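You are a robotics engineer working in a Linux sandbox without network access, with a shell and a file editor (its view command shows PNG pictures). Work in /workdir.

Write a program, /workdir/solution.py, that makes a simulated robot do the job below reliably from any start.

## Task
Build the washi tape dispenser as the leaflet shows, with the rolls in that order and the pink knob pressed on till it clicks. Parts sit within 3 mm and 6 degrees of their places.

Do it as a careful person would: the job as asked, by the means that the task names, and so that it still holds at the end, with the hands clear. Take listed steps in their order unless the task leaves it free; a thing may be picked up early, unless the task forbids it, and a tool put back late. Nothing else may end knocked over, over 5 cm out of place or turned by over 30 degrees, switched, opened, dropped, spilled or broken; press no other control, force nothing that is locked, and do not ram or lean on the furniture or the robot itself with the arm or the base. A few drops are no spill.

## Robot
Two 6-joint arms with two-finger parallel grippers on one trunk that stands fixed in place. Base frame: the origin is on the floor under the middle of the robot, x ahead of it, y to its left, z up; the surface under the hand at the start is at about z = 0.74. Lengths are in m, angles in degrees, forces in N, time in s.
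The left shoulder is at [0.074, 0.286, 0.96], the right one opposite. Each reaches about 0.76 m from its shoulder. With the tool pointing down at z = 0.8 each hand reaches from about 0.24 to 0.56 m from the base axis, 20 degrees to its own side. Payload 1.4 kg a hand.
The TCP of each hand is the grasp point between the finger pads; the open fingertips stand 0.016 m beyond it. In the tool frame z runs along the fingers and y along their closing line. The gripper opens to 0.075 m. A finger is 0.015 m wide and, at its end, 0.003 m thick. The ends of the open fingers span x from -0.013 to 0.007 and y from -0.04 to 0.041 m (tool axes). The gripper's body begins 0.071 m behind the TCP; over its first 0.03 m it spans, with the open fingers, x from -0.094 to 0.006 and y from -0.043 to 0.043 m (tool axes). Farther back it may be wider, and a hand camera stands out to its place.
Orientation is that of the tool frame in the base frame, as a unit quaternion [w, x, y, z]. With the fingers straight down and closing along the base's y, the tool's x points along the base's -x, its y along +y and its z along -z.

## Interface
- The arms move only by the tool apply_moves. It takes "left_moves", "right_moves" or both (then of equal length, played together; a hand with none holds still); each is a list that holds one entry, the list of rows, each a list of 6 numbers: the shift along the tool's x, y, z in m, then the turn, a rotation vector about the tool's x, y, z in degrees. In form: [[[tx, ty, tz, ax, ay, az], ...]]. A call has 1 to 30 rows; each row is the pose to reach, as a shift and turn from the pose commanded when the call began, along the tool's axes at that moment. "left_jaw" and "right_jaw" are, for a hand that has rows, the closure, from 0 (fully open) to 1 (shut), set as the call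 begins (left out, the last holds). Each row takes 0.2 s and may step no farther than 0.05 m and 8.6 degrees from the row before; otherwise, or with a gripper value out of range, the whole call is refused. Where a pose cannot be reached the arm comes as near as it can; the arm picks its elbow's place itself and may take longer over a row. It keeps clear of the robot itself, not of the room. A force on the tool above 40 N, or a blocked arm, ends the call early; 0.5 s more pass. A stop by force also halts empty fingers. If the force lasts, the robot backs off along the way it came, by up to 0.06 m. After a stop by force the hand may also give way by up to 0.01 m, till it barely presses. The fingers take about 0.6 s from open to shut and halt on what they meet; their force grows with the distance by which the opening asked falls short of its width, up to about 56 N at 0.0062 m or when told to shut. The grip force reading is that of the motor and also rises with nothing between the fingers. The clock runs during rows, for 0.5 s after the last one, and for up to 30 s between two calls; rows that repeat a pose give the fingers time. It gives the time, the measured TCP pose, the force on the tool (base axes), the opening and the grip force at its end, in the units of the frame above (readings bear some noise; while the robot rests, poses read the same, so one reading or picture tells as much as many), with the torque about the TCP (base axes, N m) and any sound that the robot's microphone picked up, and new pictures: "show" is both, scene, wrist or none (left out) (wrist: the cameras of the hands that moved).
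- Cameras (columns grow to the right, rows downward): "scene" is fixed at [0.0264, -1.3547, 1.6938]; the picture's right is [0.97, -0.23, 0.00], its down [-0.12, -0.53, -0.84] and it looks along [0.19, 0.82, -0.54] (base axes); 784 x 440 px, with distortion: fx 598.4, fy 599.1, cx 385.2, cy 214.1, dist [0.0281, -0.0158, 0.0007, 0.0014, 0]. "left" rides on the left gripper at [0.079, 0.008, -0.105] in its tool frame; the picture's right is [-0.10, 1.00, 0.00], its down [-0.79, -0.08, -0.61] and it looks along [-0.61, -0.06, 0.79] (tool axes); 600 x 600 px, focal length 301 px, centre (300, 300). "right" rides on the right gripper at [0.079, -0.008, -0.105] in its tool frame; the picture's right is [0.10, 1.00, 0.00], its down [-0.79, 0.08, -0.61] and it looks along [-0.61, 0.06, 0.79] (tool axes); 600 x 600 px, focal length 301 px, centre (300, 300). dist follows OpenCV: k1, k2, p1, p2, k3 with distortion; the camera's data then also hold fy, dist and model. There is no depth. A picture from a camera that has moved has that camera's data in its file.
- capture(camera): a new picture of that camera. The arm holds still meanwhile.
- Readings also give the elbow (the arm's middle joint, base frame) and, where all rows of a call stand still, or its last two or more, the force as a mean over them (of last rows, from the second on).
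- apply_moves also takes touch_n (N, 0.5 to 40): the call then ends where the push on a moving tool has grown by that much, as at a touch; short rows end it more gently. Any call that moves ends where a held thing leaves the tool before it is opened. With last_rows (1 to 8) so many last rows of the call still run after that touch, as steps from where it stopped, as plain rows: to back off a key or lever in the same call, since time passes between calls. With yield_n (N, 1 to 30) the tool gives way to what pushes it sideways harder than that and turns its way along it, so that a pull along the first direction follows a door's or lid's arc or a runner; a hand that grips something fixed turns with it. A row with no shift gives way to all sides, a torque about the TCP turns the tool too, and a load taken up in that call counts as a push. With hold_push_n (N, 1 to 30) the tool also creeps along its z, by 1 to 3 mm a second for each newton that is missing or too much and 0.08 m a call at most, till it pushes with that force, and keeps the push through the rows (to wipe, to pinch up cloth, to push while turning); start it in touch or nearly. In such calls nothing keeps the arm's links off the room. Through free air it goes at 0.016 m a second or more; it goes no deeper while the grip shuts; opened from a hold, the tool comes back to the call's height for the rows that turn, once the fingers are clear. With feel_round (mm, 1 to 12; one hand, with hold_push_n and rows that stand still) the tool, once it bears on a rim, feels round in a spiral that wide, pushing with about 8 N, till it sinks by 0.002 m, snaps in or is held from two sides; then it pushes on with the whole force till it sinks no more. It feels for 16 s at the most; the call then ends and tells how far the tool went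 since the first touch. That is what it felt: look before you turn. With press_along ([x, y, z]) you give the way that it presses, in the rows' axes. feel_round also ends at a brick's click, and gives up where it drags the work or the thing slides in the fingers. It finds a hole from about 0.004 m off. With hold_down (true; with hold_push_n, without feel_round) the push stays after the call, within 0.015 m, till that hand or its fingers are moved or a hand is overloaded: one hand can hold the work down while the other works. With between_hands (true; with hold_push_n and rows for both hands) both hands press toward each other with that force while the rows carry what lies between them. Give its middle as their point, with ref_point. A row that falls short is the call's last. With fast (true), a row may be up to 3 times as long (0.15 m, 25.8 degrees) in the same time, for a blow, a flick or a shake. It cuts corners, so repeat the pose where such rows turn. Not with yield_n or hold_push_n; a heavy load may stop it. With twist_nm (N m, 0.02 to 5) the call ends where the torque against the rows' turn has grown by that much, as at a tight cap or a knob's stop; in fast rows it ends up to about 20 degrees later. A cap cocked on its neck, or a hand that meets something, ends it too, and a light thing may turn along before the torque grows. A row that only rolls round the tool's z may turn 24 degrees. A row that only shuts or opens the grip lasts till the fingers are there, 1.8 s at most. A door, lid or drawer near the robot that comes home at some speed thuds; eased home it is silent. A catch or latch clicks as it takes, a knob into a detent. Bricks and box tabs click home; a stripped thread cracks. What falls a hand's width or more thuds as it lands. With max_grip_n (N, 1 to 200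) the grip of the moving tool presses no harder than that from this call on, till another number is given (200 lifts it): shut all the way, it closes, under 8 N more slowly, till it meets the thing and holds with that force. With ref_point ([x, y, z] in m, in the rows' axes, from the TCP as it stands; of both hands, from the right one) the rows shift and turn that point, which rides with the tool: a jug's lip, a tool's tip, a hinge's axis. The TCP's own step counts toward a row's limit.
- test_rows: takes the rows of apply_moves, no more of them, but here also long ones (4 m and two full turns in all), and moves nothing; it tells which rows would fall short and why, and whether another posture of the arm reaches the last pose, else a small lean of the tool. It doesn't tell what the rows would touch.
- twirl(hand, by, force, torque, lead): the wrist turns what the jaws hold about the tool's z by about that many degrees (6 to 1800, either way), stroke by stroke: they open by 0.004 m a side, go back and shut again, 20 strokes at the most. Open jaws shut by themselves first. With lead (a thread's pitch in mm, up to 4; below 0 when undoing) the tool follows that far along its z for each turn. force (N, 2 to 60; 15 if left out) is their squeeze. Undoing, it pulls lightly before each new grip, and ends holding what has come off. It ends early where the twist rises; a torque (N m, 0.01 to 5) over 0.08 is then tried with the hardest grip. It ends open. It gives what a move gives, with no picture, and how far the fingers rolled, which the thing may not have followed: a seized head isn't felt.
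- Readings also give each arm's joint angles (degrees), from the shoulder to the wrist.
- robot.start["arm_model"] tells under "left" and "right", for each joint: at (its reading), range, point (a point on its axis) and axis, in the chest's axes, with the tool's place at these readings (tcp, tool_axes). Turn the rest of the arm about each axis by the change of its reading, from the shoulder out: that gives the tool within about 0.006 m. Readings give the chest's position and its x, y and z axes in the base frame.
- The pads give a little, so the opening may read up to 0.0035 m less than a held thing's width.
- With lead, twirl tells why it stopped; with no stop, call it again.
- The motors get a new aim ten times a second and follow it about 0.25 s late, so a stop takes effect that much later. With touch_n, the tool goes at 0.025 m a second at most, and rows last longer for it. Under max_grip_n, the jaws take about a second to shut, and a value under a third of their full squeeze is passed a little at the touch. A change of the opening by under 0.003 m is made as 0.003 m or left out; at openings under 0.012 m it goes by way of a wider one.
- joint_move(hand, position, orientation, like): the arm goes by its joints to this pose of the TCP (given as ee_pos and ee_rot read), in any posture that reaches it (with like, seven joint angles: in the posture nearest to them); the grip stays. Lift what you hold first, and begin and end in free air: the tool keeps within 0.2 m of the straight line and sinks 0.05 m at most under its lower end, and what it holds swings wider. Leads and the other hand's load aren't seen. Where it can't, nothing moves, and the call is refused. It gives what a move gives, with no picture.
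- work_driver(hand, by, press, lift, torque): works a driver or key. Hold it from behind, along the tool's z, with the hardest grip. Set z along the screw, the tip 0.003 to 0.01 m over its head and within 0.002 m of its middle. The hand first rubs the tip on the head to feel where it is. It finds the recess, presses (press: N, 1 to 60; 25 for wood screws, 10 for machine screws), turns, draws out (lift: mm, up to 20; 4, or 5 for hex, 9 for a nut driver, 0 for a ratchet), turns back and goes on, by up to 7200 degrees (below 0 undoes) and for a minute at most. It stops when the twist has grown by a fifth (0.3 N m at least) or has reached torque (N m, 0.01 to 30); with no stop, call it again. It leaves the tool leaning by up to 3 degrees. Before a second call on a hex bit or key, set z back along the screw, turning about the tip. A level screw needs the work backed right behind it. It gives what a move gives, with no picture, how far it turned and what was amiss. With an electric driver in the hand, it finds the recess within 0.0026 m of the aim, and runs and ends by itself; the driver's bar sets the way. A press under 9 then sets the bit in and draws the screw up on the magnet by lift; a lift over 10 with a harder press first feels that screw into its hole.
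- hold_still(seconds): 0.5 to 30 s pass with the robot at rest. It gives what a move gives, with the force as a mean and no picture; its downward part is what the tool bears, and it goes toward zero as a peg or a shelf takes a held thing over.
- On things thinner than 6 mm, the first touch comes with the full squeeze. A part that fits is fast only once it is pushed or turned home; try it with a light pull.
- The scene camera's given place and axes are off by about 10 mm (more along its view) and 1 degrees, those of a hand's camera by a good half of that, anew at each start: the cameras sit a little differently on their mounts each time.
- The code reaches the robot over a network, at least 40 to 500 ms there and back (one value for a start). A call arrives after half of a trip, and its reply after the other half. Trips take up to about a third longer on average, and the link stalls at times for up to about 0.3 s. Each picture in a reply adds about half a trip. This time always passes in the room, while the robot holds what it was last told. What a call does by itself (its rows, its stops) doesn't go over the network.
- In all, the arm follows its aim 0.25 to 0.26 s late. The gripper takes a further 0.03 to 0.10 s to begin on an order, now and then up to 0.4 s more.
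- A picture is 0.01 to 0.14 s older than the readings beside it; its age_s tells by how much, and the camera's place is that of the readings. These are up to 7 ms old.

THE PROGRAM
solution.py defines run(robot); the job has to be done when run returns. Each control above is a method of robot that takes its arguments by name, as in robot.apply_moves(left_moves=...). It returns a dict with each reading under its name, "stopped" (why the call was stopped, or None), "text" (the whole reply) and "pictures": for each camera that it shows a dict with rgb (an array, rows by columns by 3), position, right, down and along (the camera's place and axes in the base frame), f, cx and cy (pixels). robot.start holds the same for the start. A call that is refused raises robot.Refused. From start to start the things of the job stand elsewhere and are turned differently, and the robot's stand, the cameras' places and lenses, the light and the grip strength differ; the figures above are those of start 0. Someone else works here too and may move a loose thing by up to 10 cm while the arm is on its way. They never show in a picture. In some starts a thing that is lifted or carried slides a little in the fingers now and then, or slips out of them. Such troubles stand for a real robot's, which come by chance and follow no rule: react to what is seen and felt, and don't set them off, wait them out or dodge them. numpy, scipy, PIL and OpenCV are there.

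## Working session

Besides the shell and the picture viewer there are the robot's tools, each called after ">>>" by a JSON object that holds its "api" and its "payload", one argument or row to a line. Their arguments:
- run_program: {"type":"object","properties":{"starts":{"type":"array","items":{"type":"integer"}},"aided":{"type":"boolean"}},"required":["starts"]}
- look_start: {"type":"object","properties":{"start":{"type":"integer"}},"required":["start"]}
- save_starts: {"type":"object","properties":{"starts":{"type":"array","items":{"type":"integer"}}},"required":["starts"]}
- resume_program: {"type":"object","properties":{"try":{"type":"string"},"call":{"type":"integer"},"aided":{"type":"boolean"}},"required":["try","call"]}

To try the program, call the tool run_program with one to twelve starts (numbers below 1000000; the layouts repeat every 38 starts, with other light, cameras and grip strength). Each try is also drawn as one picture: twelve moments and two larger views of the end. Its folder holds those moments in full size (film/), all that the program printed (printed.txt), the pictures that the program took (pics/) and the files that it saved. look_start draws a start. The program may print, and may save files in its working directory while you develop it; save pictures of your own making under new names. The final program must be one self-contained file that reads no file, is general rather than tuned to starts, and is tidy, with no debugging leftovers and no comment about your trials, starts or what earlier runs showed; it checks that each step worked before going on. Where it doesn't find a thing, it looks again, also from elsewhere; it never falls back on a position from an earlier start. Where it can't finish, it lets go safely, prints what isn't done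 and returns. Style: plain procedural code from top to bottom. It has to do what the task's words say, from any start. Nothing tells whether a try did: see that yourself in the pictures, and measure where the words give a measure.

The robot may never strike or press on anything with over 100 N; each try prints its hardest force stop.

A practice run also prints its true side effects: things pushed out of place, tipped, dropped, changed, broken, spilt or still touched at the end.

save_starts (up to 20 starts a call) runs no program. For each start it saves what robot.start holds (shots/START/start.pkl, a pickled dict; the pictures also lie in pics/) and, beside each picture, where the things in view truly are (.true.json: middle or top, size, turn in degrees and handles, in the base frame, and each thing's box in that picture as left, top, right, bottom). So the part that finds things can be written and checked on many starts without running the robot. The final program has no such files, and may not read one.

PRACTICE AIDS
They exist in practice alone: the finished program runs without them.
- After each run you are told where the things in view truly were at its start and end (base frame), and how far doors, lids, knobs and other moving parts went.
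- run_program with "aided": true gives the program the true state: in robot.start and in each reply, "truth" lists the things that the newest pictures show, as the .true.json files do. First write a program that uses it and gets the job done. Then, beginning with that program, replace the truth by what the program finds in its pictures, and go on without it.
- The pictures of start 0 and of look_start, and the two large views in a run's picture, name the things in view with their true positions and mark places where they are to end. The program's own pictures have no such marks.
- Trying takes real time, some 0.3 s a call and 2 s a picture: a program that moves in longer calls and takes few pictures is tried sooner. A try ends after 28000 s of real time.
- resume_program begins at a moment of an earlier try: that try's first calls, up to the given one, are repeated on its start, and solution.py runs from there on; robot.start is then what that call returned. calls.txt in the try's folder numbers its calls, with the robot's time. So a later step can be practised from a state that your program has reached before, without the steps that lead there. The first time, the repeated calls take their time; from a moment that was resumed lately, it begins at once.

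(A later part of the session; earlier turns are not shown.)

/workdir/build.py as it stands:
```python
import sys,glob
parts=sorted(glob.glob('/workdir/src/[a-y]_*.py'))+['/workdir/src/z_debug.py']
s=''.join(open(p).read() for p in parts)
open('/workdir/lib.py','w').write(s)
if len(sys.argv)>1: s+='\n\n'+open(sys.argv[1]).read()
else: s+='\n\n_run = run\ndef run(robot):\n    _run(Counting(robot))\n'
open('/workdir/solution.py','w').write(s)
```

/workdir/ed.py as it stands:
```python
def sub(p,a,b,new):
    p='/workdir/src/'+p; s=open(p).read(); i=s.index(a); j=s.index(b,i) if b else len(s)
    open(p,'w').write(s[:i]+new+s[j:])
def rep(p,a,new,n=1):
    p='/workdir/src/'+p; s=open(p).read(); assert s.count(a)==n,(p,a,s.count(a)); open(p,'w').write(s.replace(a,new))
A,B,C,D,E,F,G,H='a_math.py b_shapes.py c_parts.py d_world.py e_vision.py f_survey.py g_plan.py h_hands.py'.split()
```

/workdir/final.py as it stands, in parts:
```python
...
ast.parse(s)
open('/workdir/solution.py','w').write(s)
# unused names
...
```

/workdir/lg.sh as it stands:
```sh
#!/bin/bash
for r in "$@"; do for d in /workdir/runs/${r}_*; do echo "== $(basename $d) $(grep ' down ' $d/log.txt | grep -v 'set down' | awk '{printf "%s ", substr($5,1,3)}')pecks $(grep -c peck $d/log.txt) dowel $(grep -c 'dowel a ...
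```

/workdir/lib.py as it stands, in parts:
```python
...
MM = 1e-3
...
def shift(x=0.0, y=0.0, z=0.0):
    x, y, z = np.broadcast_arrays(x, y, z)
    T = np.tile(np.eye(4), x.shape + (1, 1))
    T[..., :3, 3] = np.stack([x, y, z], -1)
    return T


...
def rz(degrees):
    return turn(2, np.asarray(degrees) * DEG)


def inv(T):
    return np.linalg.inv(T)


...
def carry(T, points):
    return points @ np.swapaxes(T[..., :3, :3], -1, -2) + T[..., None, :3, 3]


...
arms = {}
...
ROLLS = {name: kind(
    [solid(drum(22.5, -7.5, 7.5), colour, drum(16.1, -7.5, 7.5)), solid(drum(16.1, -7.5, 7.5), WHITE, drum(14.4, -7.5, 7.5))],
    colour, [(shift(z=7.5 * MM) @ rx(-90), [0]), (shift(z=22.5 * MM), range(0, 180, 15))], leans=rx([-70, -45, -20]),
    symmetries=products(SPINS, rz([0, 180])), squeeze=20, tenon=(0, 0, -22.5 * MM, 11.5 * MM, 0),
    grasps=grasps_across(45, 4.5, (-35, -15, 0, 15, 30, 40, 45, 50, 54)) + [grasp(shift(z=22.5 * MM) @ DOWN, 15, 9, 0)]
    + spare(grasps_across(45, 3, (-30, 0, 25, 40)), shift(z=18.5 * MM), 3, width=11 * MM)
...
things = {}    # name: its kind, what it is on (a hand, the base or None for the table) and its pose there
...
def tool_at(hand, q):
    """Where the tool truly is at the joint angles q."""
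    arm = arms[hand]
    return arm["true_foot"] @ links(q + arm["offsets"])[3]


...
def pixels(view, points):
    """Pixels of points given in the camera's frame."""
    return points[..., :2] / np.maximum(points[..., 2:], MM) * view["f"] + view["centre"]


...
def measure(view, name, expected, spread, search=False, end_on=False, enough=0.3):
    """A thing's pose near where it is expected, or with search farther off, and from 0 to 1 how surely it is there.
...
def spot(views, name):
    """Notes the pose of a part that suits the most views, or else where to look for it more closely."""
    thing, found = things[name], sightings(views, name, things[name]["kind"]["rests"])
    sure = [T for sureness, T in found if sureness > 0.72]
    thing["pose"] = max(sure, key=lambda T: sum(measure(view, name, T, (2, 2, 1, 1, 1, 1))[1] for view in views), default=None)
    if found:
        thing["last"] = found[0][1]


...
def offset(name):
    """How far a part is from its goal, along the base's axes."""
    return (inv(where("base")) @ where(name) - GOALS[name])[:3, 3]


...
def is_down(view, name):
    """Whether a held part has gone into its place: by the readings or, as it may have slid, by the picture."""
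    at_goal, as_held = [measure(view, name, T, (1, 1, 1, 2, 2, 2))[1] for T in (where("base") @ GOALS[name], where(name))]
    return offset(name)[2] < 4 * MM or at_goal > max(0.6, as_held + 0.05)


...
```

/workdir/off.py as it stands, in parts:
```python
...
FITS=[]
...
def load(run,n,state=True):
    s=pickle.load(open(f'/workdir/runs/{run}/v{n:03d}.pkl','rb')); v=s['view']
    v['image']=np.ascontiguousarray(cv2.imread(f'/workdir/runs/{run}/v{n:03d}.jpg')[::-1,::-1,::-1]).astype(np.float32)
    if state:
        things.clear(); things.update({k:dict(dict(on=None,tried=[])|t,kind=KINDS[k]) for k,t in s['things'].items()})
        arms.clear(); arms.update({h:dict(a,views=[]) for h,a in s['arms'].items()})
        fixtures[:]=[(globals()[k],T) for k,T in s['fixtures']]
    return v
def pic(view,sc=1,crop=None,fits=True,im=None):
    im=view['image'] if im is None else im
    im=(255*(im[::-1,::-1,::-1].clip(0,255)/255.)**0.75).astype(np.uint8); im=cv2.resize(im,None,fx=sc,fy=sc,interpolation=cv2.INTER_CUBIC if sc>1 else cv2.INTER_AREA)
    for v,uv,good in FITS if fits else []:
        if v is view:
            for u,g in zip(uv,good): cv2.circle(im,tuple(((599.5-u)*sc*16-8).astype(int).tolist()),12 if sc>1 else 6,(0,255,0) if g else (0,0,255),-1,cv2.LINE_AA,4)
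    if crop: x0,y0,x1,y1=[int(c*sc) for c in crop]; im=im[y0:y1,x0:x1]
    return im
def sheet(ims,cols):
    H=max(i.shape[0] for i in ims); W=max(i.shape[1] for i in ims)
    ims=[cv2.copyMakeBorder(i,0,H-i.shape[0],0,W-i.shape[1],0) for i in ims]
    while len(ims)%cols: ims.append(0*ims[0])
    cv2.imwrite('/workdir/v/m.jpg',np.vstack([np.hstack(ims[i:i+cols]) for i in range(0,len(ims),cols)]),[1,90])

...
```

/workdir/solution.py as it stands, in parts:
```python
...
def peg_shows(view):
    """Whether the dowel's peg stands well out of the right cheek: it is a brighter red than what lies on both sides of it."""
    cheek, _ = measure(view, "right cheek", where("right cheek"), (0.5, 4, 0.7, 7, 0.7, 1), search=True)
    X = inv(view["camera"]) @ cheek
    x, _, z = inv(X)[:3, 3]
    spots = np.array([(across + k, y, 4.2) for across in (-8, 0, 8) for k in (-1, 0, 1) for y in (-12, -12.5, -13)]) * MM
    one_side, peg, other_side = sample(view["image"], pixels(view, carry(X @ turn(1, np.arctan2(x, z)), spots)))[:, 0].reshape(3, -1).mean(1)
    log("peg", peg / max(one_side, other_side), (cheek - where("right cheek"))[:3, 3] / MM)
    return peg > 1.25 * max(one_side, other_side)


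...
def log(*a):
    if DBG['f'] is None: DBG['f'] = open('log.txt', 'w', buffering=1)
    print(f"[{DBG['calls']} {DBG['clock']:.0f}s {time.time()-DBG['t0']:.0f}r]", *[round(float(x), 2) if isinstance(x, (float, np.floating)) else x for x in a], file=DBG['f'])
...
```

```bash
cd /workdir && grep "VIEW" runs/065_start5077/log.txt | sed -n 1,24p | awk '{printf "%s%s ",$5,substr($6,1,1)}'; echo; sed -n '/\[255 /,/\[280 /p' runs/065_start61034/log.txt | cut -c1-130 | grep -v " base" | head -40; grep "purple" runs/065_start61034/log.txt | tail -7 | cut -c1-130
```

```text
0l 1l 2l 3l 4l 5l 6l 7l 8l 9l 10r 11r 12r 13r 14r 15r 16r 17r 18r 19r 20l 21l 22l 23l 
[255 606s 801r] at grasp [ 0.25 -1.29 -0.01  0.17  0.09  0.27]
[256 609s 804r] width 44.3 45.0
[261 625s 818r] VIEW 70 right
[261 625s 818r] grip purple 0.46 [ 0.01 -0.26 -2.25 -0.3   2.19  0.35]
[261 625s 818r] grip wide purple 0.45 [ 0.87 -0.18 -3.1  -0.1   1.76  0.12]
[262 627s 820r] set down [-0.28  0.59  0.13  0.08 -0.05 -0.01]
[264 630s 823r] plan purple right 9 0.04 1.32 None
[267 637s 828r] VIEW 71 right
[267 637s 828r] measure purple 0.66 1.0 0.59 [-0.16 -0.    0.66] [-0.77 -0.88  0.22]
[267 637s 828r] measure purple 0.62 1.0 0.56 [-0.88 -0.09 -4.59] [-0.22  0.82 -0.01]
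[269 640s 830r] at grasp [-0.1   0.96 -0.68 -0.33  0.27 -0.13]
[270 643s 833r] width 14.8 15.0
[273 650s 842r] VIEW 72 right
[273 650s 842r] grip purple 0.63 [-0.51  0.03 -1.22  0.12 -0.    0.  ]
[273 650s 842r] grip wide purple 0.72 [ 0.37 -0.31 -3.98 -0.14  0.01  0.08]
[276 656s 849r] VIEW 73 right
[276 656s 849r] grip purple 0.55 [-0.58 -0.05 -0.51  0.17 -0.01 -0.08]
[276 656s 849r] grip wide purple 0.58 [ 0.21 -0.26 -2.5   0.1  -0.01 -0.06]
[278 662s 859r] VIEW 74 right
[278 662s 860r] down purple 0.0 [0.41 0.42 4.11] [-2.9 -1.2  5.3]
[278 662s 860r] measure purple 0.43 1.0 0.44 [-0.71 -0.01 -0.48] [0.   0.02 0.31]
[278 662s 860r] measure purple 0.46 1.0 0.29 [-0.08  0.    0.2 ] [0.01 0.03 0.33]
[281 673s 874r] VIEW 75 right
[281 673s 874r] grip purple 0.77 [ 0.04 -0.04 -0.12 -0.14  0.    0.18]
[281 673s 874r] grip wide purple 0.81 [ 0.14 -0.07 -0.42 -0.13  0.04  0.18]
[284 679s 881r] VIEW 76 right
[284 679s 882r] grip purple 0.65 [-0.16  0.06 -0.02 -0.08  0.01  0.19]
[284 679s 882r] grip wide purple 0.69 [-0.23  0.07 -0.07 -0.07  0.1   0.2 ]
[286 685s 892r] VIEW 77 right
[286 685s 892r] down purple 0.0 [0.34 0.05 4.14] [-2.3 -0.8  5.5]
[286 685s 892r] measure purple 0.59 1.0 0.48 [-0.34  0.   -0.16] [0.18 0.2  0.18]
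[286 685s 892r] measure purple 0.46 1.0 0.29 [-0.1  -0.01  0.52] [0.19 0.23 0.23]
[289 696s 907r] still moving [-0.08 -0.27  0.42 -0.18  0.46  0.24]
[290 697s 909r] VIEW 78 right
[290 697s 909r] grip purple 0.81 [ 0.06 -0.03 -0.1  -0.04 -0.   -0.02]
[290 697s 909r] grip wide purple 0.83 [ 0.18 -0.06 -0.39 -0.05 -0.04  0.  ]
[293 704s 916r] VIEW 79 right
[293 704s 916r] grip purple 0.68 [-0.23  0.04  0.1   0.01 -0.   -0.08]
[293 704s 916r] grip wide purple 0.64 [-0.41  0.07  0.45  0.01 -0.06 -0.1 ]
[295 709s 925r] VIEW 80 right
[317 765s 998r] grip purple 0.6 [-0.21  0.01  0.58  0.15  0.01  0.03]
[317 765s 999r] grip wide purple 0.59 [ 2.07  0.22  3.2   0.3  -0.1  -0.39]
[319 770s 1008r] down purple 1.0 [2.24 1.15 6.65] [-1.6 -1.2  5.8]
[319 770s 1008r] measure purple 0.79 1.0 0.45 [-3.54 -0.1   0.35] [-0.01  0.25 -0.38]
[319 770s 1008r] measure purple 0.5 1.0 0.19 [-0.16 -0.   -0.16] [ 0.18 -0.04  0.24]
[322 774s 1015r] measure purple 0.72 1.0 0.59 [-2.27  0.02  0.98] [-0.34 -0.23 -0.43]
[322 774s 1015r] seated purple 0.72 [-0.35 -0.24 -0.42 -2.25  0.01  1.02]
```

```bash
cd /workdir && cat > /tmp/t1.py <<'E'
exec(open('/workdir/off.py').read())
run='065_start5077'
import glob
ims=[]
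vs=[]
for n in range(0,24):
    try: v=load(run,n)
    except Exception as e: continue
    vs.append((n,v))
    if arms['right'].get('mount') is not None and things['red']['pose'] is not None: break
load(run,vs[-1][0])
T0=shift(.512,.160,.760)@rz(13)
for n,v in vs[:-1]:
    v['camera']=tool_at(v['hand'],v['q'])@arms[v['hand']]['mount']
for n,v in [x for x in vs if x[1]['hand']=='left'][:-1][-4:]+[x for x in vs if x[1]['hand']=='right'][-3:]:
    FITS.clear()
    T,s=measure(v,'bar',T0,(10,10,1,1,1,10))
    FITS[:]=FITS[-1:]
    u=599.5-pixels(v,carry(inv(v['camera'])@T,np.zeros((1,3))))[0]
    print(n,v['hand'],round(s,2),(T[:3,3]/MM).round(),u.round())
    x,y=np.clip(u,100,500).astype(int)
    ims.append(pic(v,2,(x-100,y-100,x+100,y+100)))
sheet(ims,4)
E
python3 /tmp/t1.py
```

```text
6 left 0.79 [513. 159. 761.] [166. 392.]
7 left 0.66 [512. 160. 760.] [275. 351.]
8 left 1.0 [515. 161. 761.] [536. 596.]
9 left 0.68 [510. 163. 761.] [465. 346.]
17 right 0.62 [511. 160. 760.] [204. 322.]
18 right 0.0 [512. 160. 760.] [-160.  569.]
19 right 0.64 [510. 158. 760.] [ -5. 347.]
```

View /workdir/v/m.jpg

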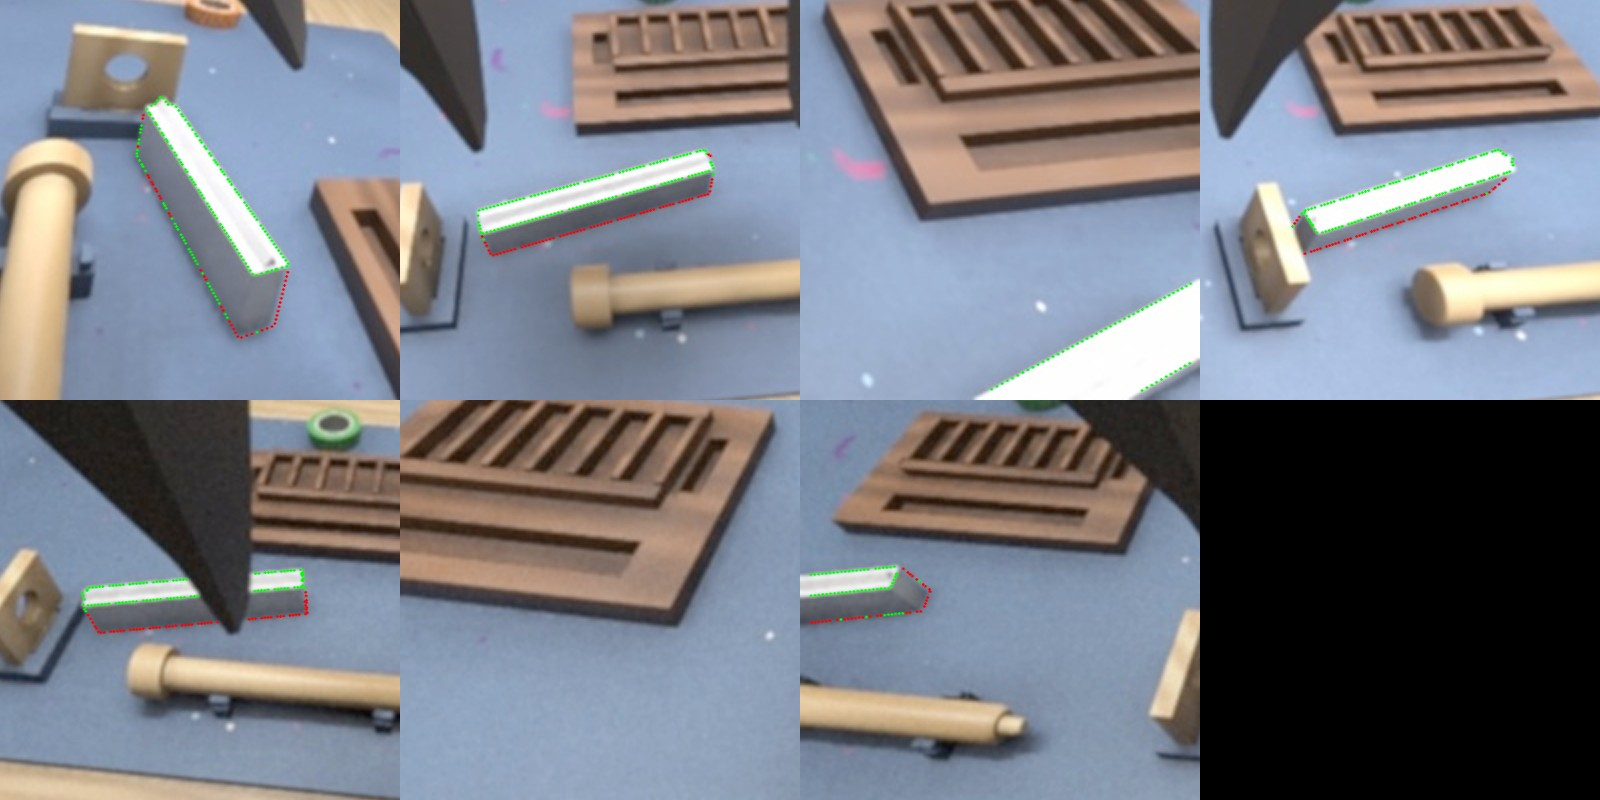

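```bash
cd /workdir && python3 - <<'E'
exec(open('/workdir/ed.py').read())
rep(F,'''    sure = [T for sureness, T in found if sureness > 0.72]
    thing["pose"] = max(sure, key''','''    likely = [T for sureness, T in found if sureness > 0.55 and found[0][0] > 0.72]
    thing["pose"] = max(likely, key''')
E
python3 build.py; cat show.py | head -20; python3 show.py 065_start61034 4 0.75 70 71 72 73 74 75 77 78
```

```text
import sys,pickle,cv2,numpy as np,os
# show.py run cols scale n[:x0,y0,x1,y1] ...
run,cols,sc=sys.argv[1],int(sys.argv[2]),float(sys.argv[3]); ims=[]
for a in sys.argv[4:]:
    n,*c=a.split(':'); raw=n.endswith('r'); n=int(n.rstrip('r')); im=cv2.imread(f'runs/{run}/v{n:03d}.jpg'); im=(255*(im/255.)**0.75).astype(np.uint8)
    im=cv2.resize(im,None,fx=sc,fy=sc,interpolation=cv2.INTER_CUBIC if sc>1 else cv2.INTER_AREA)
    if os.path.exists(f'runs/{run}/v{n:03d}.fit') and not raw:
        f=open(f'runs/{run}/v{n:03d}.fit','rb')
        while True:
            try: uv,good=pickle.load(f)
            except EOFError: break
            for u,g in zip(uv,good): cv2.circle(im,tuple(((599.5-u)*sc*16-8).astype(int).tolist()),12 if sc>1 else 6,(0,255,0) if g else (0,0,255),-1,cv2.LINE_AA,4)
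    if c:
        x0,y0,x1,y1=[int(int(v)*sc) for v in c[0].split(',')]; im=im[y0:y1,x0:x1].copy()
    cv2.putText(im,str(n),(4,18),0,0.6,(255,255,0),2); ims.append(im)
H=max(i.shape[0] for i in ims); W=max(i.shape[1] for i in ims)
ims=[cv2.copyMakeBorder(i,0,H-i.shape[0],0,W-i.shape[1],0) for i in ims]
while len(ims)%cols: ims.append(0*ims[0])
cv2.imwrite('v/m.jpg',np.vstack([np.hstack(ims[i:i+cols]) for i in range(0,len(ims),cols)]),[1,90])
```

View /workdir/v/m.jpg

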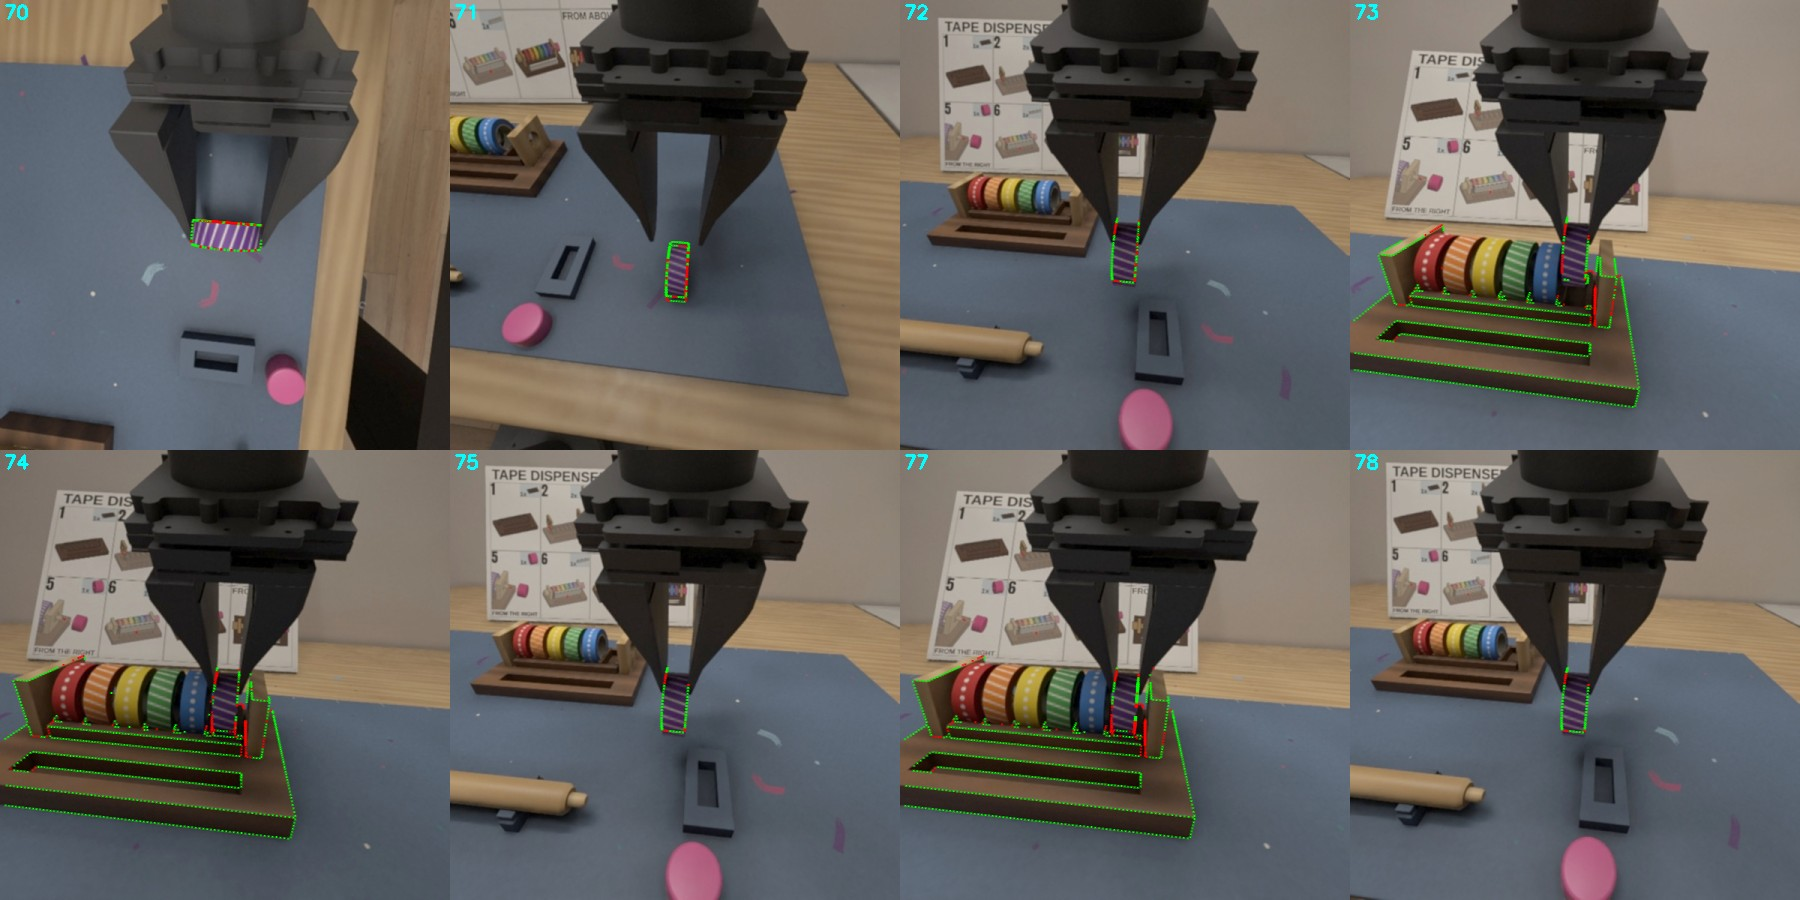

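```bash
cd /workdir && python3 - <<'E'
exec(open('/workdir/ed.py').read())
rep(H,'''    return offset(name)[2] < 4 * MM or at_goal''','''    return offset(name)[2] < (6 if name in ROLLS else 4) * MM or at_goal''')
E
python3 build.py; awk -F'[][ ]' '$2>=355' runs/065_start850003/log.txt | grep "dowel at\|peg\|peck\|FAILED\|VIEW\|plan\|push\|TEXT\|width\|agreed dowel [0-9] 0\.[5-9]\|agreed dowel [0-9] 1" | sed 's/ [0-9]*s [0-9]*r//' | awk '/VIEW/{printf "v%s ",$3; next}{print}' | cut -c1-150 | head -70
```

```text
v93 [356] dowel at 0.08 [ 2.45 83.83 -2.69  0.5  -1.01  0.47] [1.3 0.  0.6]
v94 [359] dowel at 0.08 [ 1.4  83.09 -2.22  0.11 -0.69  0.85] [0.3 1.1 0.7]
v95 [361] dowel at 0.05 [ 0.42 40.91 -3.55 -0.12 -0.34  1.06] [-0.2  0.6  0.1]
v96 [363] dowel at 0.03 [ 0.1  26.73 -3.91 -0.19  0.51  0.19] [ 1.3  0.9 -0.5]
v97 [365] dowel at 0.01 [ 0.21 17.65 -4.22  0.55  0.37 -0.06] [ 0.9  0.3 -0.2]
v98 [368] dowel at 0.01 [ 0.97 16.74 -3.59 -0.45  0.55 -0.09] [0.5 0.5 0.5]
[370] dowel at 0 [ 2.49  4.75 -4.97  0.93 -0.34  0.27] [0.7 2.  0.4]
v99 [371] peg 0.87 [-1.83  0.45  0.48]
v100 [374] dowel at 0 [ 2.31  3.56 -4.58  0.76 -0.55  0.58] [0.9 0.  0.4]
v101 [376] peg 0.47 [ 0.63 -1.69  0.06]
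v102 [380] dowel at 0 [-0.49  2.84 -3.33  1.29 -0.2   0.2 ] [-1.3  2.1  1.2]
v103 [382] peg 1.0 [-0.62 -4.04 -0.14]
v104 [385] dowel at 0 [ 0.1   2.61 -4.06  1.55 -0.22 -0.09] [-2.3  2.2  1.9]
v105 [386] peg 1.14 [ 0.25 -3.49 -0.25]
v106 [389] dowel at 0 [ 1.08  3.96 -4.35  1.74 -0.48  0.38] [-4.1  2.8  3.1]
v107 [390] peg 0.95 [ 0.71 -4.4  -0.18]
v108 [393] dowel at 0 [ 0.85  3.83 -4.02  1.46 -0.37  0.17] [-3.1  2.9  3.2]
v109 [394] peg 0.94 [ 0.39 -4.1  -0.37]
v110 [397] dowel at 0 [ 0.69  3.49 -3.51  1.18  0.17  1.22] [-2.3  5.   1.9]
v111 [398] peg 1.35 [ 0.74 -0.54 -0.06]
[400] plan knob right 7 0.31 2.72 None
v112 [406] width 27.5 28.5
v113 v114 v115 [420] peg 1.0 [ 0.38  0.1  -0.24]
[423] peck 0 [-1.25 -2.17 -2.18] -0.04
[424] push 8 [-3.39  0.77 -1.42] [ 0.9  6.2 -0.5] [ 0.1 -6.6 -0.9]
[425] push 12 [-3.98  1.95 -1.5 ] [ 0.4 11.1 -0.3] [  1.3 -10.6  -0.1]
[426] push 16 [-4.34  3.46 -1.05] [-0.2 14.2  0.5] [ -0.2 -14.6   1. ]
[427] push 20 [-4.55  4.47 -0.65] [ 0.5 17.5  0.9] [ -0.6 -17.9   2.2]
[428] push 24 [-4.93  5.87 -0.1 ] [ 0.3 19.6  0.8] [ -0.1 -21.4   1.3]
[429] push 28 [-5.21  7.36  0.03] [ 0.2 24.9  0.4] [  0.3 -25.3   2. ]
[430] push 32 [-5.48  8.65  0.37] [ 1.2 28.4  0.7] [  1.1 -27.9   0.8]
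v116 [433] peg 0.94 [ 0.25 -0.04 -0.24]
[433] FAILED the dowel is not home
v117 [446] plan dowel left 1 2.23 2.8 None
v118 [450] FAILED the dowel is not where it was
v119 v120 v121 [460] agreed dowel 2 0.5 [578.18 290.38 784.76   9.62   0.11   1.81]
[460] agreed dowel 2 0.53 [578.31 291.19 784.48  10.09   0.1    2.02]
v122 v123 v124 v125 v126 v127 v128 v129 v130 v131 v132 v133 v134 v135 v136 v137 v138 v139 v140 v141 v142 [505] FAILED the dowel is not in sight
v143 v144 v145 v146 v147 v148 v149 v150 v151 [527] agreed dowel 0 0.57 [481.62  97.46 783.05   1.85  -2.31   1.16]
[527] plan dowel left 0 0.43 3.89 None
v152 [530] FAILED the dowel is not where it was
v153 v154 v155 [540] agreed dowel 0 0.65 [481.7   97.38 784.42   1.59 -13.65   0.87]
[540] agreed dowel 0 0.62 [482.    97.62 783.35   1.72 -21.63   0.59]
[540] agreed dowel 2 0.51 [578.41 294.05 784.83   9.78   0.15   1.77]
[540] plan dowel left 1 1.71 2.8 None
v156 [543] FAILED the dowel is not where it was
v157 v158 v159 [553] agreed dowel 0 0.58 [481.39  97.54 784.3    1.88 -14.47   0.73]
[553] agreed dowel 0 0.56 [481.21  97.57 784.44   1.47  -4.09   0.59]
[553] plan dowel left 0 1.11 3.89 None
v160 [558] width 27.6 28.6
v161 v162 v163 v164 [571] dowel at 0.14 [ -0.31 139.09  -1.92  -0.19   0.41  -0.38] [ 0.5  0.3 -1. ]
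v165 [573] dowel at 0.11 [ -3.58 111.43  -0.21   0.35  -0.68   1.14] [ 1.2  0.9 -0.2]
v166 [575] dowel at 0.08 [-0.48 82.13 -1.36  0.07  0.52 -0.29] [-1.6  0.8 -0.5]
v167 [577] dowel at 0.05 [-0.61 51.92 -0.84  0.12  0.64 -0.51] [1.3 0.5 0. ]
v168 [579] dowel at 0.03 [-0.17 26.38 -0.89  0.18  0.15  0.11] [ 0.5 -0.1 -0.5]
v169 [581] dowel at 0.01 [ 1.14 14.02 -1.3   0.16 -0.2   0.12] [-1.1  0.6  0.8]
[583] dowel at 0 [-0.35 -0.21 -1.08  0.21  0.11  0.2 ] [-2.3  2.2  0.7]
v170 [584] peg 2.81 [0.39 1.57 0.67]
[586] plan knob right 6 0.3 3.76 None
v171 [594] width 27.4 28.5
v172 v173 v174 [608] peg 3.22 [ 0.36  0.28 -0.39]
[611] peck 0 [-0.14 -0.84  1.48] 0.41
[612] push 8 [ 0.18 -0.12  1.6 ] [-0.4  9.1  1.3] [ 0.1 -8.5  0. ]
[613] push 12 [-0.34  1.08  1.79] [-1.9 13.5  2.7] [  0.2 -11.3   1.4]
[614] TEXT left ['heard: snap']
[614] TEXT right ['heard: snap']
[620] plan bar left 66 2.24 5.64 [ 505. -165.  811.   90.    0.    0.]
v175 [628] width 32.2 33.5
v176 v177 [637] plan bar right 20 0.31 1.54 None
v178 [643] width 13.1 14.0
```

```bash
cd /workdir && cat > /tmp/st.py <<'E'
import glob,re,collections
acc=[];rej=[]
for f in sorted(glob.glob('/workdir/runs/0[4-6]*_start*/log.txt')):
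    s=open(f).read()
    if 'cheek, _ = measure(view, "right cheek"' not in open(f.replace('log.txt','solution.py')).read(): continue
    ev=re.findall(r'\] (peg [\d.]+|plan knob|peck|FAILED the dowel is not home|TEXT left \[.heard: snap)',s)
    last=None; out=[]
    for e in ev: out.append(e[4:] if e.startswith('peg') else {'plan knob':'K','peck':'p'}.get(e,'S' if 'snap' in e else 'NH'))
    vals=[float(x) for x in out if x[0].isdigit()]
    if any(1.05<v<1.9 for v in vals): print(f.split('/')[3],' '.join(out))
    acc+=vals
import numpy as np
print(np.histogram(acc,[0,.8,1,1.1,1.25,1.4,1.6,1.8,2,2.5,3,9])[0])
E
python3 /tmp/st.py; python3 show.py 065_start850003 6 1.5 109:200,220,400,420 111:200,220,400,420 115r:200,220,400,420 170:200,220,400,420 174r:200,220,400,420 110:200,220,400,420
```

```text
040_start163 1.74 K 1.64 p S
040_start165 0.89 0.86 1.03 1.49 K 4.63 p S
040_start166 2.5 K 1.16 p S
040_start170 2.96 K K 1.16 p S
040_start173 0.58 1.06 1.7 K 3.99 p S
049_start218 2.12 K 2.77 K 1.73 p S
051_start251 1.26 K 2.51 p S
051_start258 1.05 1.49 K K 3.23 p S
052_start267 2.53 K 2.54 p 1.96 p 1.7 p S
052_start268 2.71 K 1.8 p S
052_start271 1.25 1.12 1.21 1.21 1.12 0.99 1.0 1.05 1.03 0.94 1.12 0.99 0.98 1.06 1.06 1.2
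052_start274 1.05 1.05 1.03 1.05 1.03 1.06 1.09 1.22 1.07 1.13 2.02 K 1.88 p S
053_start271 1.58 K 2.35 p S
053_start274 1.59 K 2.37 p S
053_start280 1.38 K 1.69 p S
054_start290 1.08 1.06 1.08 1.11 1.11 1.04 1.08 1.04 1.07 1.19 1.11 1.06 1.08 1.07 1.07 1.05 2.83 K 2.43 p S
054_start292 0.88 0.83 0.93 0.91 0.89 1.27 K 1.86 p S
054_start293 2.39 K K K 1.72 p S
055_start294 2.53 K 2.91 K 1.83 p S
055_start311 0.85 0.91 0.91 1.66 K 3.19 p S
055_start349 1.66 K 2.97 p S
062_start302 0.92 1.38 K 3.3 p S
062_start305 1.11 1.09 1.48 K 2.1 p S
064_start5077 0.94 1.0 1.29 K 2.01 p S
064_start65536 1.01 1.02 1.44 K 2.13 p S
065_start500009 2.48 K 1.84 p S
065_start604217 0.93 0.92 0.88 0.86 1.08 0.87 0.94 2.47 K 2.86 p S
065_start850003 0.87 0.47 1.0 1.14 0.95 0.94 1.35 K 1.0 p 0.94 NH 2.81 K 3.22 p S
[ 2 28 35 16  7  6  9  7 51 96 71]
```

View /workdir/v/m.jpg

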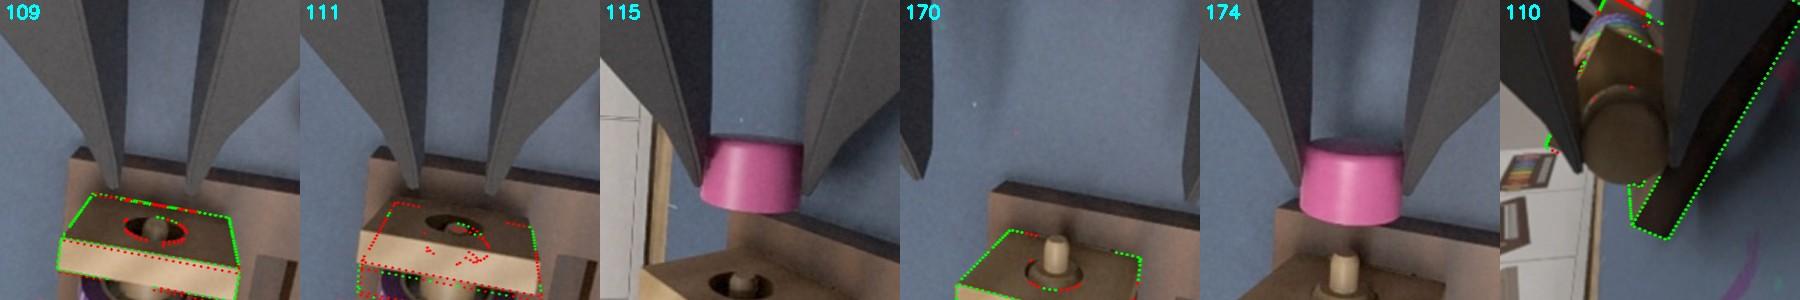

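```bash
cd /workdir && cat > /tmp/st.py <<'E'
import glob,re,collections,numpy as np
rows=[]
for f in sorted(glob.glob('/workdir/runs/05[3-9]*_start*/log.txt')+glob.glob('/workdir/runs/06*_start*/log.txt')):
    L=open(f).read().split('\n')
    for i,l in enumerate(L):
        m=re.search(r'\] peg ([\d.]+) \[(.*)\]',l)
        if m and float(m[1])>1.25:
            c=re.search(r'measure right cheek ([\d.]+) ([\d.]+) ([\d.]+)',L[i-1])
            rows.append((float(c[1]),float(c[2]),float(c[3]),float(m[1]),m[2],f.split('/')[3]))
print(len(rows),np.percentile([r[0] for r in rows],[1,5,25,50]))
for r in sorted(rows)[:10]: print(r)
print()
for r in sorted(rows,key=lambda r:r[3])[:12]: print(r)
E
python3 /tmp/st.py; grep -B1 "dowel is not where" runs/065_start850003/log.txt | grep measure | cut -c1-130;  grep -A1 "VIEW 160" runs/065_start850003/log.txt | cut -c1-130
```

```text
151 [0.55 0.69 0.76 0.82]
(0.34, 0.91, 0.84, 1.35, ' 0.74 -0.54 -0.06', '065_start850003')
(0.47, 0.89, 0.93, 1.29, '-0.82 -5.13  0.25', '064_start5077')
(0.63, 0.92, 0.96, 1.48, '-0.84 -4.34 -0.36', '062_start305')
(0.66, 0.9, 0.85, 2.06, '-0.81 -2.69 -0.12', '053_start251')
(0.66, 0.91, 0.93, 1.44, '-0.55 -6.16 -0.38', '064_start65536')
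(0.67, 0.89, 0.96, 2.47, '-2.95 -2.59  0.02', '065_start604217')
(0.69, 0.87, 0.97, 2.24, ' 0.68  0.28 -0.2 ', '064_start2345')
(0.69, 0.9, 0.92, 2.21, '-0.06 -1.7  -0.81', '055_start299')
(0.69, 0.91, 0.92, 1.58, '-0.94 -4.09 -0.11', '053_start271')
(0.69, 0.95, 0.9, 1.38, ' 1.25 -2.94  1.18', '053_start280')

(0.79, 0.79, 0.95, 1.27, '-0.45 -2.55 -1.37', '054_start292')
(0.47, 0.89, 0.93, 1.29, '-0.82 -5.13  0.25', '064_start5077')
(0.34, 0.91, 0.84, 1.35, ' 0.74 -0.54 -0.06', '065_start850003')
(0.69, 0.95, 0.9, 1.38, ' 1.25 -2.94  1.18', '053_start280')
(0.77, 0.91, 0.96, 1.38, '-0.56 -3.78 -0.47', '062_start302')
(0.66, 0.91, 0.93, 1.44, '-0.55 -6.16 -0.38', '064_start65536')
(0.63, 0.92, 0.96, 1.48, '-0.84 -4.34 -0.36', '062_start305')
(0.69, 0.91, 0.92, 1.58, '-0.94 -4.09 -0.11', '053_start271')
(0.78, 0.89, 0.87, 1.59, '-1.87 -1.58 -0.1 ', '053_start274')
(0.75, 0.9, 0.92, 1.66, '-2.08 -3.45 -1.1 ', '055_start311')
(0.74, 0.9, 0.97, 1.66, ' 0.18 -5.2  -0.16', '055_start349')
(0.74, 0.84, 0.93, 1.69, ' 0.04  0.35 -0.6 ', '053_start280')
[450 981s 1238r] measure dowel 0.31 0.35 0.32 [3.01 0.04 0.88] [ 5.26  0.08 -0.  ]
[530 1478s 2487r] measure dowel 0.59 0.34 0.56 [-2.54 -0.03 -0.87] [ 0.18  0.01 -0.11]
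[543 1531s 2644r] measure dowel 0.44 0.37 0.7 [-2.64 -0.05  0.32] [ 1.96  0.04 -0.18]
[556 1585s 2793r] VIEW 160 left
[556 1585s 2793r] measure dowel 0.55 0.35 0.71 [-3.1  -0.06  0.19] [ 1.91  0.03 -0.08]
```

```bash
cd /workdir && sed -n 1,308p src/d_world.py
```

```text
# ---------------------------------------------------------------- what is known of the room

things = {}    # name: its kind, what it is on (a hand, the base or None for the table) and its pose there
fixtures = []  # (solids, pose) of all that stays where it is
sounds = []    # what the microphone has picked up


def tool_at(hand, q):
    """Where the tool truly is at the joint angles q."""
    arm = arms[hand]
    return arm["true_foot"] @ links(q + arm["offsets"])[3]


def angles_for(hand, T):
    arm = arms[hand]
    return angles(inv(arm["true_foot"]) @ T) - arm["offsets"]


def tool(hand):
    return tool_at(hand, arms[hand]["q"])


def leeway(hand, q):
    """Degrees to the nearest joint limit; below zero where the pose is out of reach."""
    stretched = q[..., 2] + arms[hand]["offsets"][2] - LOW[2]
    return np.minimum(np.minimum(q - LOW, HIGH - q).min(-1), stretched) / DEG


def frame_of(holder):
    return np.eye(4) if holder is None else things["base"]["pose"] if holder == "base" else tool(holder)


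def where(name):
    thing = things[name]
    return frame_of(thing["on"]) @ thing["pose"]


def record(name, T, on=None):
    things[name].update(on=on, pose=inv(frame_of(on)) @ T)


def held_by(hand):
    return next((name for name, thing in things.items() if thing["on"] == hand), None)


def lose(name):
    things[name].update(last=where(name), on=None, pose=None)


def arm_scene(hand, q, width):
    arm = arms[hand]
    elbow, forearm, wrist, T = [arm["true_foot"] @ link for link in links(q + arm["offsets"])]
    return hand_scene(T, width) + [(WRIST, wrist), (ARM_LINK, forearm), (ARM_LINK, elbow)]


def room(*without):
    """The scene without the arms and without the named things."""
    return fixtures + [(thing["kind"]["solids"], where(name)) for name, thing in things.items()
                       if name not in without and thing["pose"] is not None]


def obstacles(hand, *without):
    """All that this arm has to keep clear of."""
    other = arms[OTHER[hand]]
    return room(*without, held_by(hand)) + arm_scene(OTHER[hand], other["q"], other["width"])


def clearance(points, scene, enough=0.04):
    """How near each set of points (..., n, 3) comes to the scene."""
    flat = points.reshape(-1, 3)
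    gap = np.full(len(flat), enough)
    low, high = flat.min(0), flat.max(0)
    for solids, T in scene:
        for body in solids:
            corners = carry(T, body["corners"])
            a, b = corners.min(0) - enough, corners.max(0) + enough
            if (a < high).all() and (b > low).all():
                i = np.flatnonzero(((flat > a) & (flat < b)).all(1))
                gap[i] = np.minimum(gap[i], outside(body, (flat[i] - T[:3, 3]) @ T[:3, :3]))
    return gap.reshape(points.shape[:-1])


def hand_clearance(tools, width, scene):
    """The hand's least gap to the scene, less an allowance that grows with the distance from the fingertips."""
    points = hand_skin(width)
    allowance = 0.06 * np.hypot(points[:, 0], points[:, 2] - 0.016)
    return (clearance(carry(tools, points), scene) - allowance).min(-1)


def arm_clearance(hand, q, width, scene, load=None):
    """The same for the whole arm at the joint angles q, with the points of what it holds."""
    arm = arms[hand]
    _, forearm, wrist, tools = [arm["true_foot"] @ link for link in links(q + arm["offsets"])]
    points = np.concatenate([carry(wrist, WRIST_SKIN), carry(forearm, LINK_SKIN)], -2)
    gap = np.minimum(hand_clearance(tools, width, scene), clearance(points, scene).min(-1) - 0.01)
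    return gap if load is None else np.minimum(gap, clearance(carry(tools, load), scene).min(-1))


def load_of(hand):
    held = things.get(held_by(hand))
    return held and carry(held["pose"], held["kind"]["skin"])


# ---------------------------------------------------------------- moving

FRICTION = np.array([0.29, 0.40, 0.25, 0.28, 0.22, 0.22]) * DEG  # by so much a joint trails its aim
STIFFNESS = np.array([75, 75, 75, 14, 12, 10])  # N m per radian
BACKLASH = np.array([0.12, 0, 0, 0, 0, 0]) * DEG


class Failed(Exception):
    """A step did not work."""


def read_pose(reply, hand):
    w, x, y, z = reply[hand + "_ee_rot"]
    T = shift(*reply[hand + "_ee_pos"])
    T[:3, :3] = Rotation.from_quat([x, y, z, w]).as_matrix()
    return T


def read_camera(picture):
    T = shift(*picture["position"])
    T[:3, :3] = Rotation.from_matrix(np.c_[picture["right"], picture["down"], picture["along"]]).as_matrix()
    return T


def note(reply):
    """Takes in the readings of a reply. A picture's data give the tool's turn with more digits."""
    sounds.append(str(reply.get("heard", "")))
    for hand, arm in arms.items():
        T = read_pose(reply, hand)
        if hand in reply["pictures"]:
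            T[:3, :3] = read_camera(reply["pictures"][hand])[:3, :3] @ arm["given_mount"][:3, :3].T
        arm["motors"] = angles(inv(arm["foot"]) @ T)
        arm["q"] = np.clip(arm["q"], arm["motors"] - BACKLASH, arm["motors"] + BACKLASH)
        arm["width"] = reply[hand + "_gripper_width"]
        arm["squeeze"] = reply[hand + "_grasp_force"]
        arm["force"] = np.array(reply[hand + "_contact_force"])


def take_aim(robot, hand):
    """Commands the arm to be where it is, so that the commanded pose is known."""
    arm = arms[hand]
    T = arm["foot"] @ links(arm["motors"])[3]
    x, y, z, w = Rotation.from_matrix(T[:3, :3]).as_quat().tolist()
    arm["aim"] = arm["motors"]
    try:
        note(robot.joint_move(hand=hand, position=T[:3, 3].tolist(), orientation=[w, x, y, z]))
    except robot.Refused:
        pass


def rows_to(hand, aims):
    """The rows that take the arm's aim to these joint angles."""
    return [(unpose(inv(links(arms[hand]["aim"])[3]) @ links(aims)[3]) / ([1] * 3 + [DEG] * 3)).tolist()]


def send(robot, hand, aims, pace=1.0, rest=1, **options):
    """Sends the arm's aim through these joint angles, the slower the straighter its elbow is. Returns the last reply."""
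    arm = arms[hand]
    pace = min(pace, 0.4) if held_by(hand) else pace
    way = [arm["aim"]]
    for aim in aims:
        bend = min(aim[2], way[-1][2]) - ELBOW_BEND
        stride, swing = 0.046 * pace, 8 * DEG * min(1, 2 * pace, max(0.3, bend / (45 * DEG)))
        for n in range(1, 200):
            steps = np.linspace(way[-1], aim, n + 1)
            poses = links(steps)[3]
            moves = unpose(inv(poses[:-1]) @ poses[1:]) / ([stride] * 3 + [swing] * 3)
            if max(np.linalg.norm(moves.reshape(-1, 3), axis=1).max(), abs(aim - way[-1]).max() / n / swing) <= 1:
                break
        way += list(steps[1:])
    way = np.array(way[1:] + way[-1:] * rest)
    for first in range(0, len(way), 30):
        part = way[first:first + 30]
        reply = robot.apply_moves(**{hand + "_moves": rows_to(hand, part)}, **options)
        arm["aim"] = part[-1]
        note(reply)
        log_reply(hand, reply)
        if reply["stopped"]:
            arm["aim"] = arm["motors"]
        if "out of reach" in reply["text"]:
            take_aim(robot, hand)
            raise Failed("out of reach")
        name = held_by(hand)
        if name and (arm["width"] < things[name]["width"] - 5 * MM or "left the tool" in str(reply["stopped"])):
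            lose(name)
            raise Failed(f"the {name} slipped out of the fingers")
        if reply["stopped"]:
            break
    return reply


def strain(hand, q, T, force):
    """By how much the joints' aim has to lead the angles q for the hand to push with this force at the pose T."""
    start = tool_at(hand, q)
    levers = ((tool_at(hand, q + 1e-5 * np.eye(6)) - start) @ inv(start) @ T)[:, :3, 3] / 1e-5
    return levers @ force / STIFFNESS


def send_both(robot, aims):
    """Sends both arms' aims through as many joint angles each. False if they were stopped."""
    reply = robot.apply_moves(**{hand + "_moves": rows_to(hand, aims[hand]) for hand in HANDS})
    note(reply)
    for hand, arm in arms.items():
        arm["aim"] = aims[hand][-1]
        log_reply(hand, reply)
        if reply["stopped"] or "out of reach" in reply["text"]:
            take_aim(robot, hand)
    return not reply["stopped"]


def follow(robot, hand, path, **options):
    """Moves the joints along a path, aiming ahead by what their friction holds back."""
    arm = arms[hand]
    q, lead, aims = arm["q"], np.clip(arm["aim"] - arm["q"], -2 * FRICTION, 2 * FRICTION), []
    for target in path:
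        way = np.sign(target - q) * (abs(target - q) > 0.03 * DEG)
        sticking = np.maximum(way * lead - FRICTION, 0) * np.exp(-abs(target - q) / (0.7 * DEG))
        lead = np.where(way == 0, lead, way * (FRICTION + sticking))
        aims.append(target + lead)
        q = target
    return send(robot, hand, aims, **options)


def slide(robot, hand, T, **options):
    """Moves the tool in a straight line."""
    start = tool(hand)
    x = unpose(inv(start) @ T)
    path = angles_for(hand, between(start, T, int(np.linalg.norm(x[:3]) / 0.02 + np.linalg.norm(x[3:]) / 0.1) + 1))
    if leeway(hand, path).min() < min(-3, leeway(hand, arms[hand]["q"]) - 1):
        raise Failed("out of reach")
    return follow(robot, hand, path, **options)


def settle(robot, hand, T, within=0.7 * MM, tries=4):
    """Nudges the tool till the readings show it at T."""
    for _ in range(tries):
        if distance(tool(hand), T) < within:
            return
        slide(robot, hand, T)


def set_jaw(robot, hand, width, force=None):
    """Opens the fingers to a width; with a force, shuts them on what is between them."""
    options = {hand + "_jaw": float(np.clip(1 - width / FULL_OPENING, 0, 1)), "max_grip_n": force or 200}
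    return send(robot, hand, [arms[hand]["aim"]], rest=5 if force else 1, **options)


def route(hand, goal):
    """Joint angles to pass through on a clear way to the joint angles goal."""
    arm = arms[hand]
    start, scene, load = arm["q"], obstacles(hand), load_of(hand)
    ends = np.array([start, goal])
    end_gaps = arm_clearance(hand, ends, arm["width"], scene, load)
    tools = tool_at(hand, ends)
    raised = [angles_for(hand, shift(z=up) @ tools) for up in (0.03, 0.07, 0.12)]
    backed = [angles_for(hand, tools @ shift(z=-back)) for back in (0.04, 0.09)]
    ways = [[]] + [[(q[0] + q[1]) / 2] for q in raised] + [list(q) for q in raised + backed]
    ways += [[a[0], b[1]] for a in raised + backed for b in raised + backed if a is not b]
    for tuck in (0.2, 0.5, 1):
        ways += [[q[0], *q + tuck * (arm["park"] - q) * [0, 1, 1, 1, 0, 0], q[1]] for q in [ends] + raised + backed]
    best_gap, best = -1, None
    for way in ways:
        stops = np.array([start, *way, goal])
        if way and leeway(hand, stops[1:-1]).min() < 0:
            continue
        q = np.vstack([np.linspace(a, b, int(abs(b - a).max() / (2.5 * DEG)) + 3) for a, b in zip(stops, stops[1:])])
        away = np.linalg.norm(tool_at(hand, q)[:, None, :3, 3] - tools[:, :3, 3], axis=2)
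        wanted = np.minimum(0.018, (end_gaps - MM + 0.15 * away).min(1))
        gap = (arm_clearance(hand, q, arm["width"], scene, load) - wanted).min()
        if gap > best_gap:
            best_gap, best = gap, stops[1:]
        if gap >= 0:
            break
    if best_gap < -0.008:
        raise Failed("no clear way")
    return best


def travel(robot, hand, T):
    """Takes the tool to T, clear of all that is known."""
    goal = angles_for(hand, T)
    if leeway(hand, goal) < -1:
        raise Failed("out of reach")
    reply = follow(robot, hand, np.repeat(route(hand, goal), 2, axis=0), rest=0)
    if not reply["stopped"] and abs(arms[hand]["motors"] - goal).max() > DEG:
        reply = send(robot, hand, [arms[hand]["aim"]])
    if reply["stopped"]:
        raise Failed("stopped on the way: " + reply["stopped"])
    if distance(tool(hand), T) > 0.018:
        take_aim(robot, hand)
        raise Failed("the arm fell short")


def come_down(robot, hand, T):
    """Takes the tool to T, the last part of the way straight down."""
    above = shift(z=[0.03, 0.02, 0.01, 0]) @ T
    travel(robot, hand, above[np.argmax(leeway(hand, angles_for(hand, above)) > 0)])
    slide(robot, hand, T)


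def park(robot, hand):
    if abs(arms[hand]["q"] - arms[hand]["park"]).max() > 3 * DEG:
        travel(robot, hand, tool_at(hand, arms[hand]["park"]))
```

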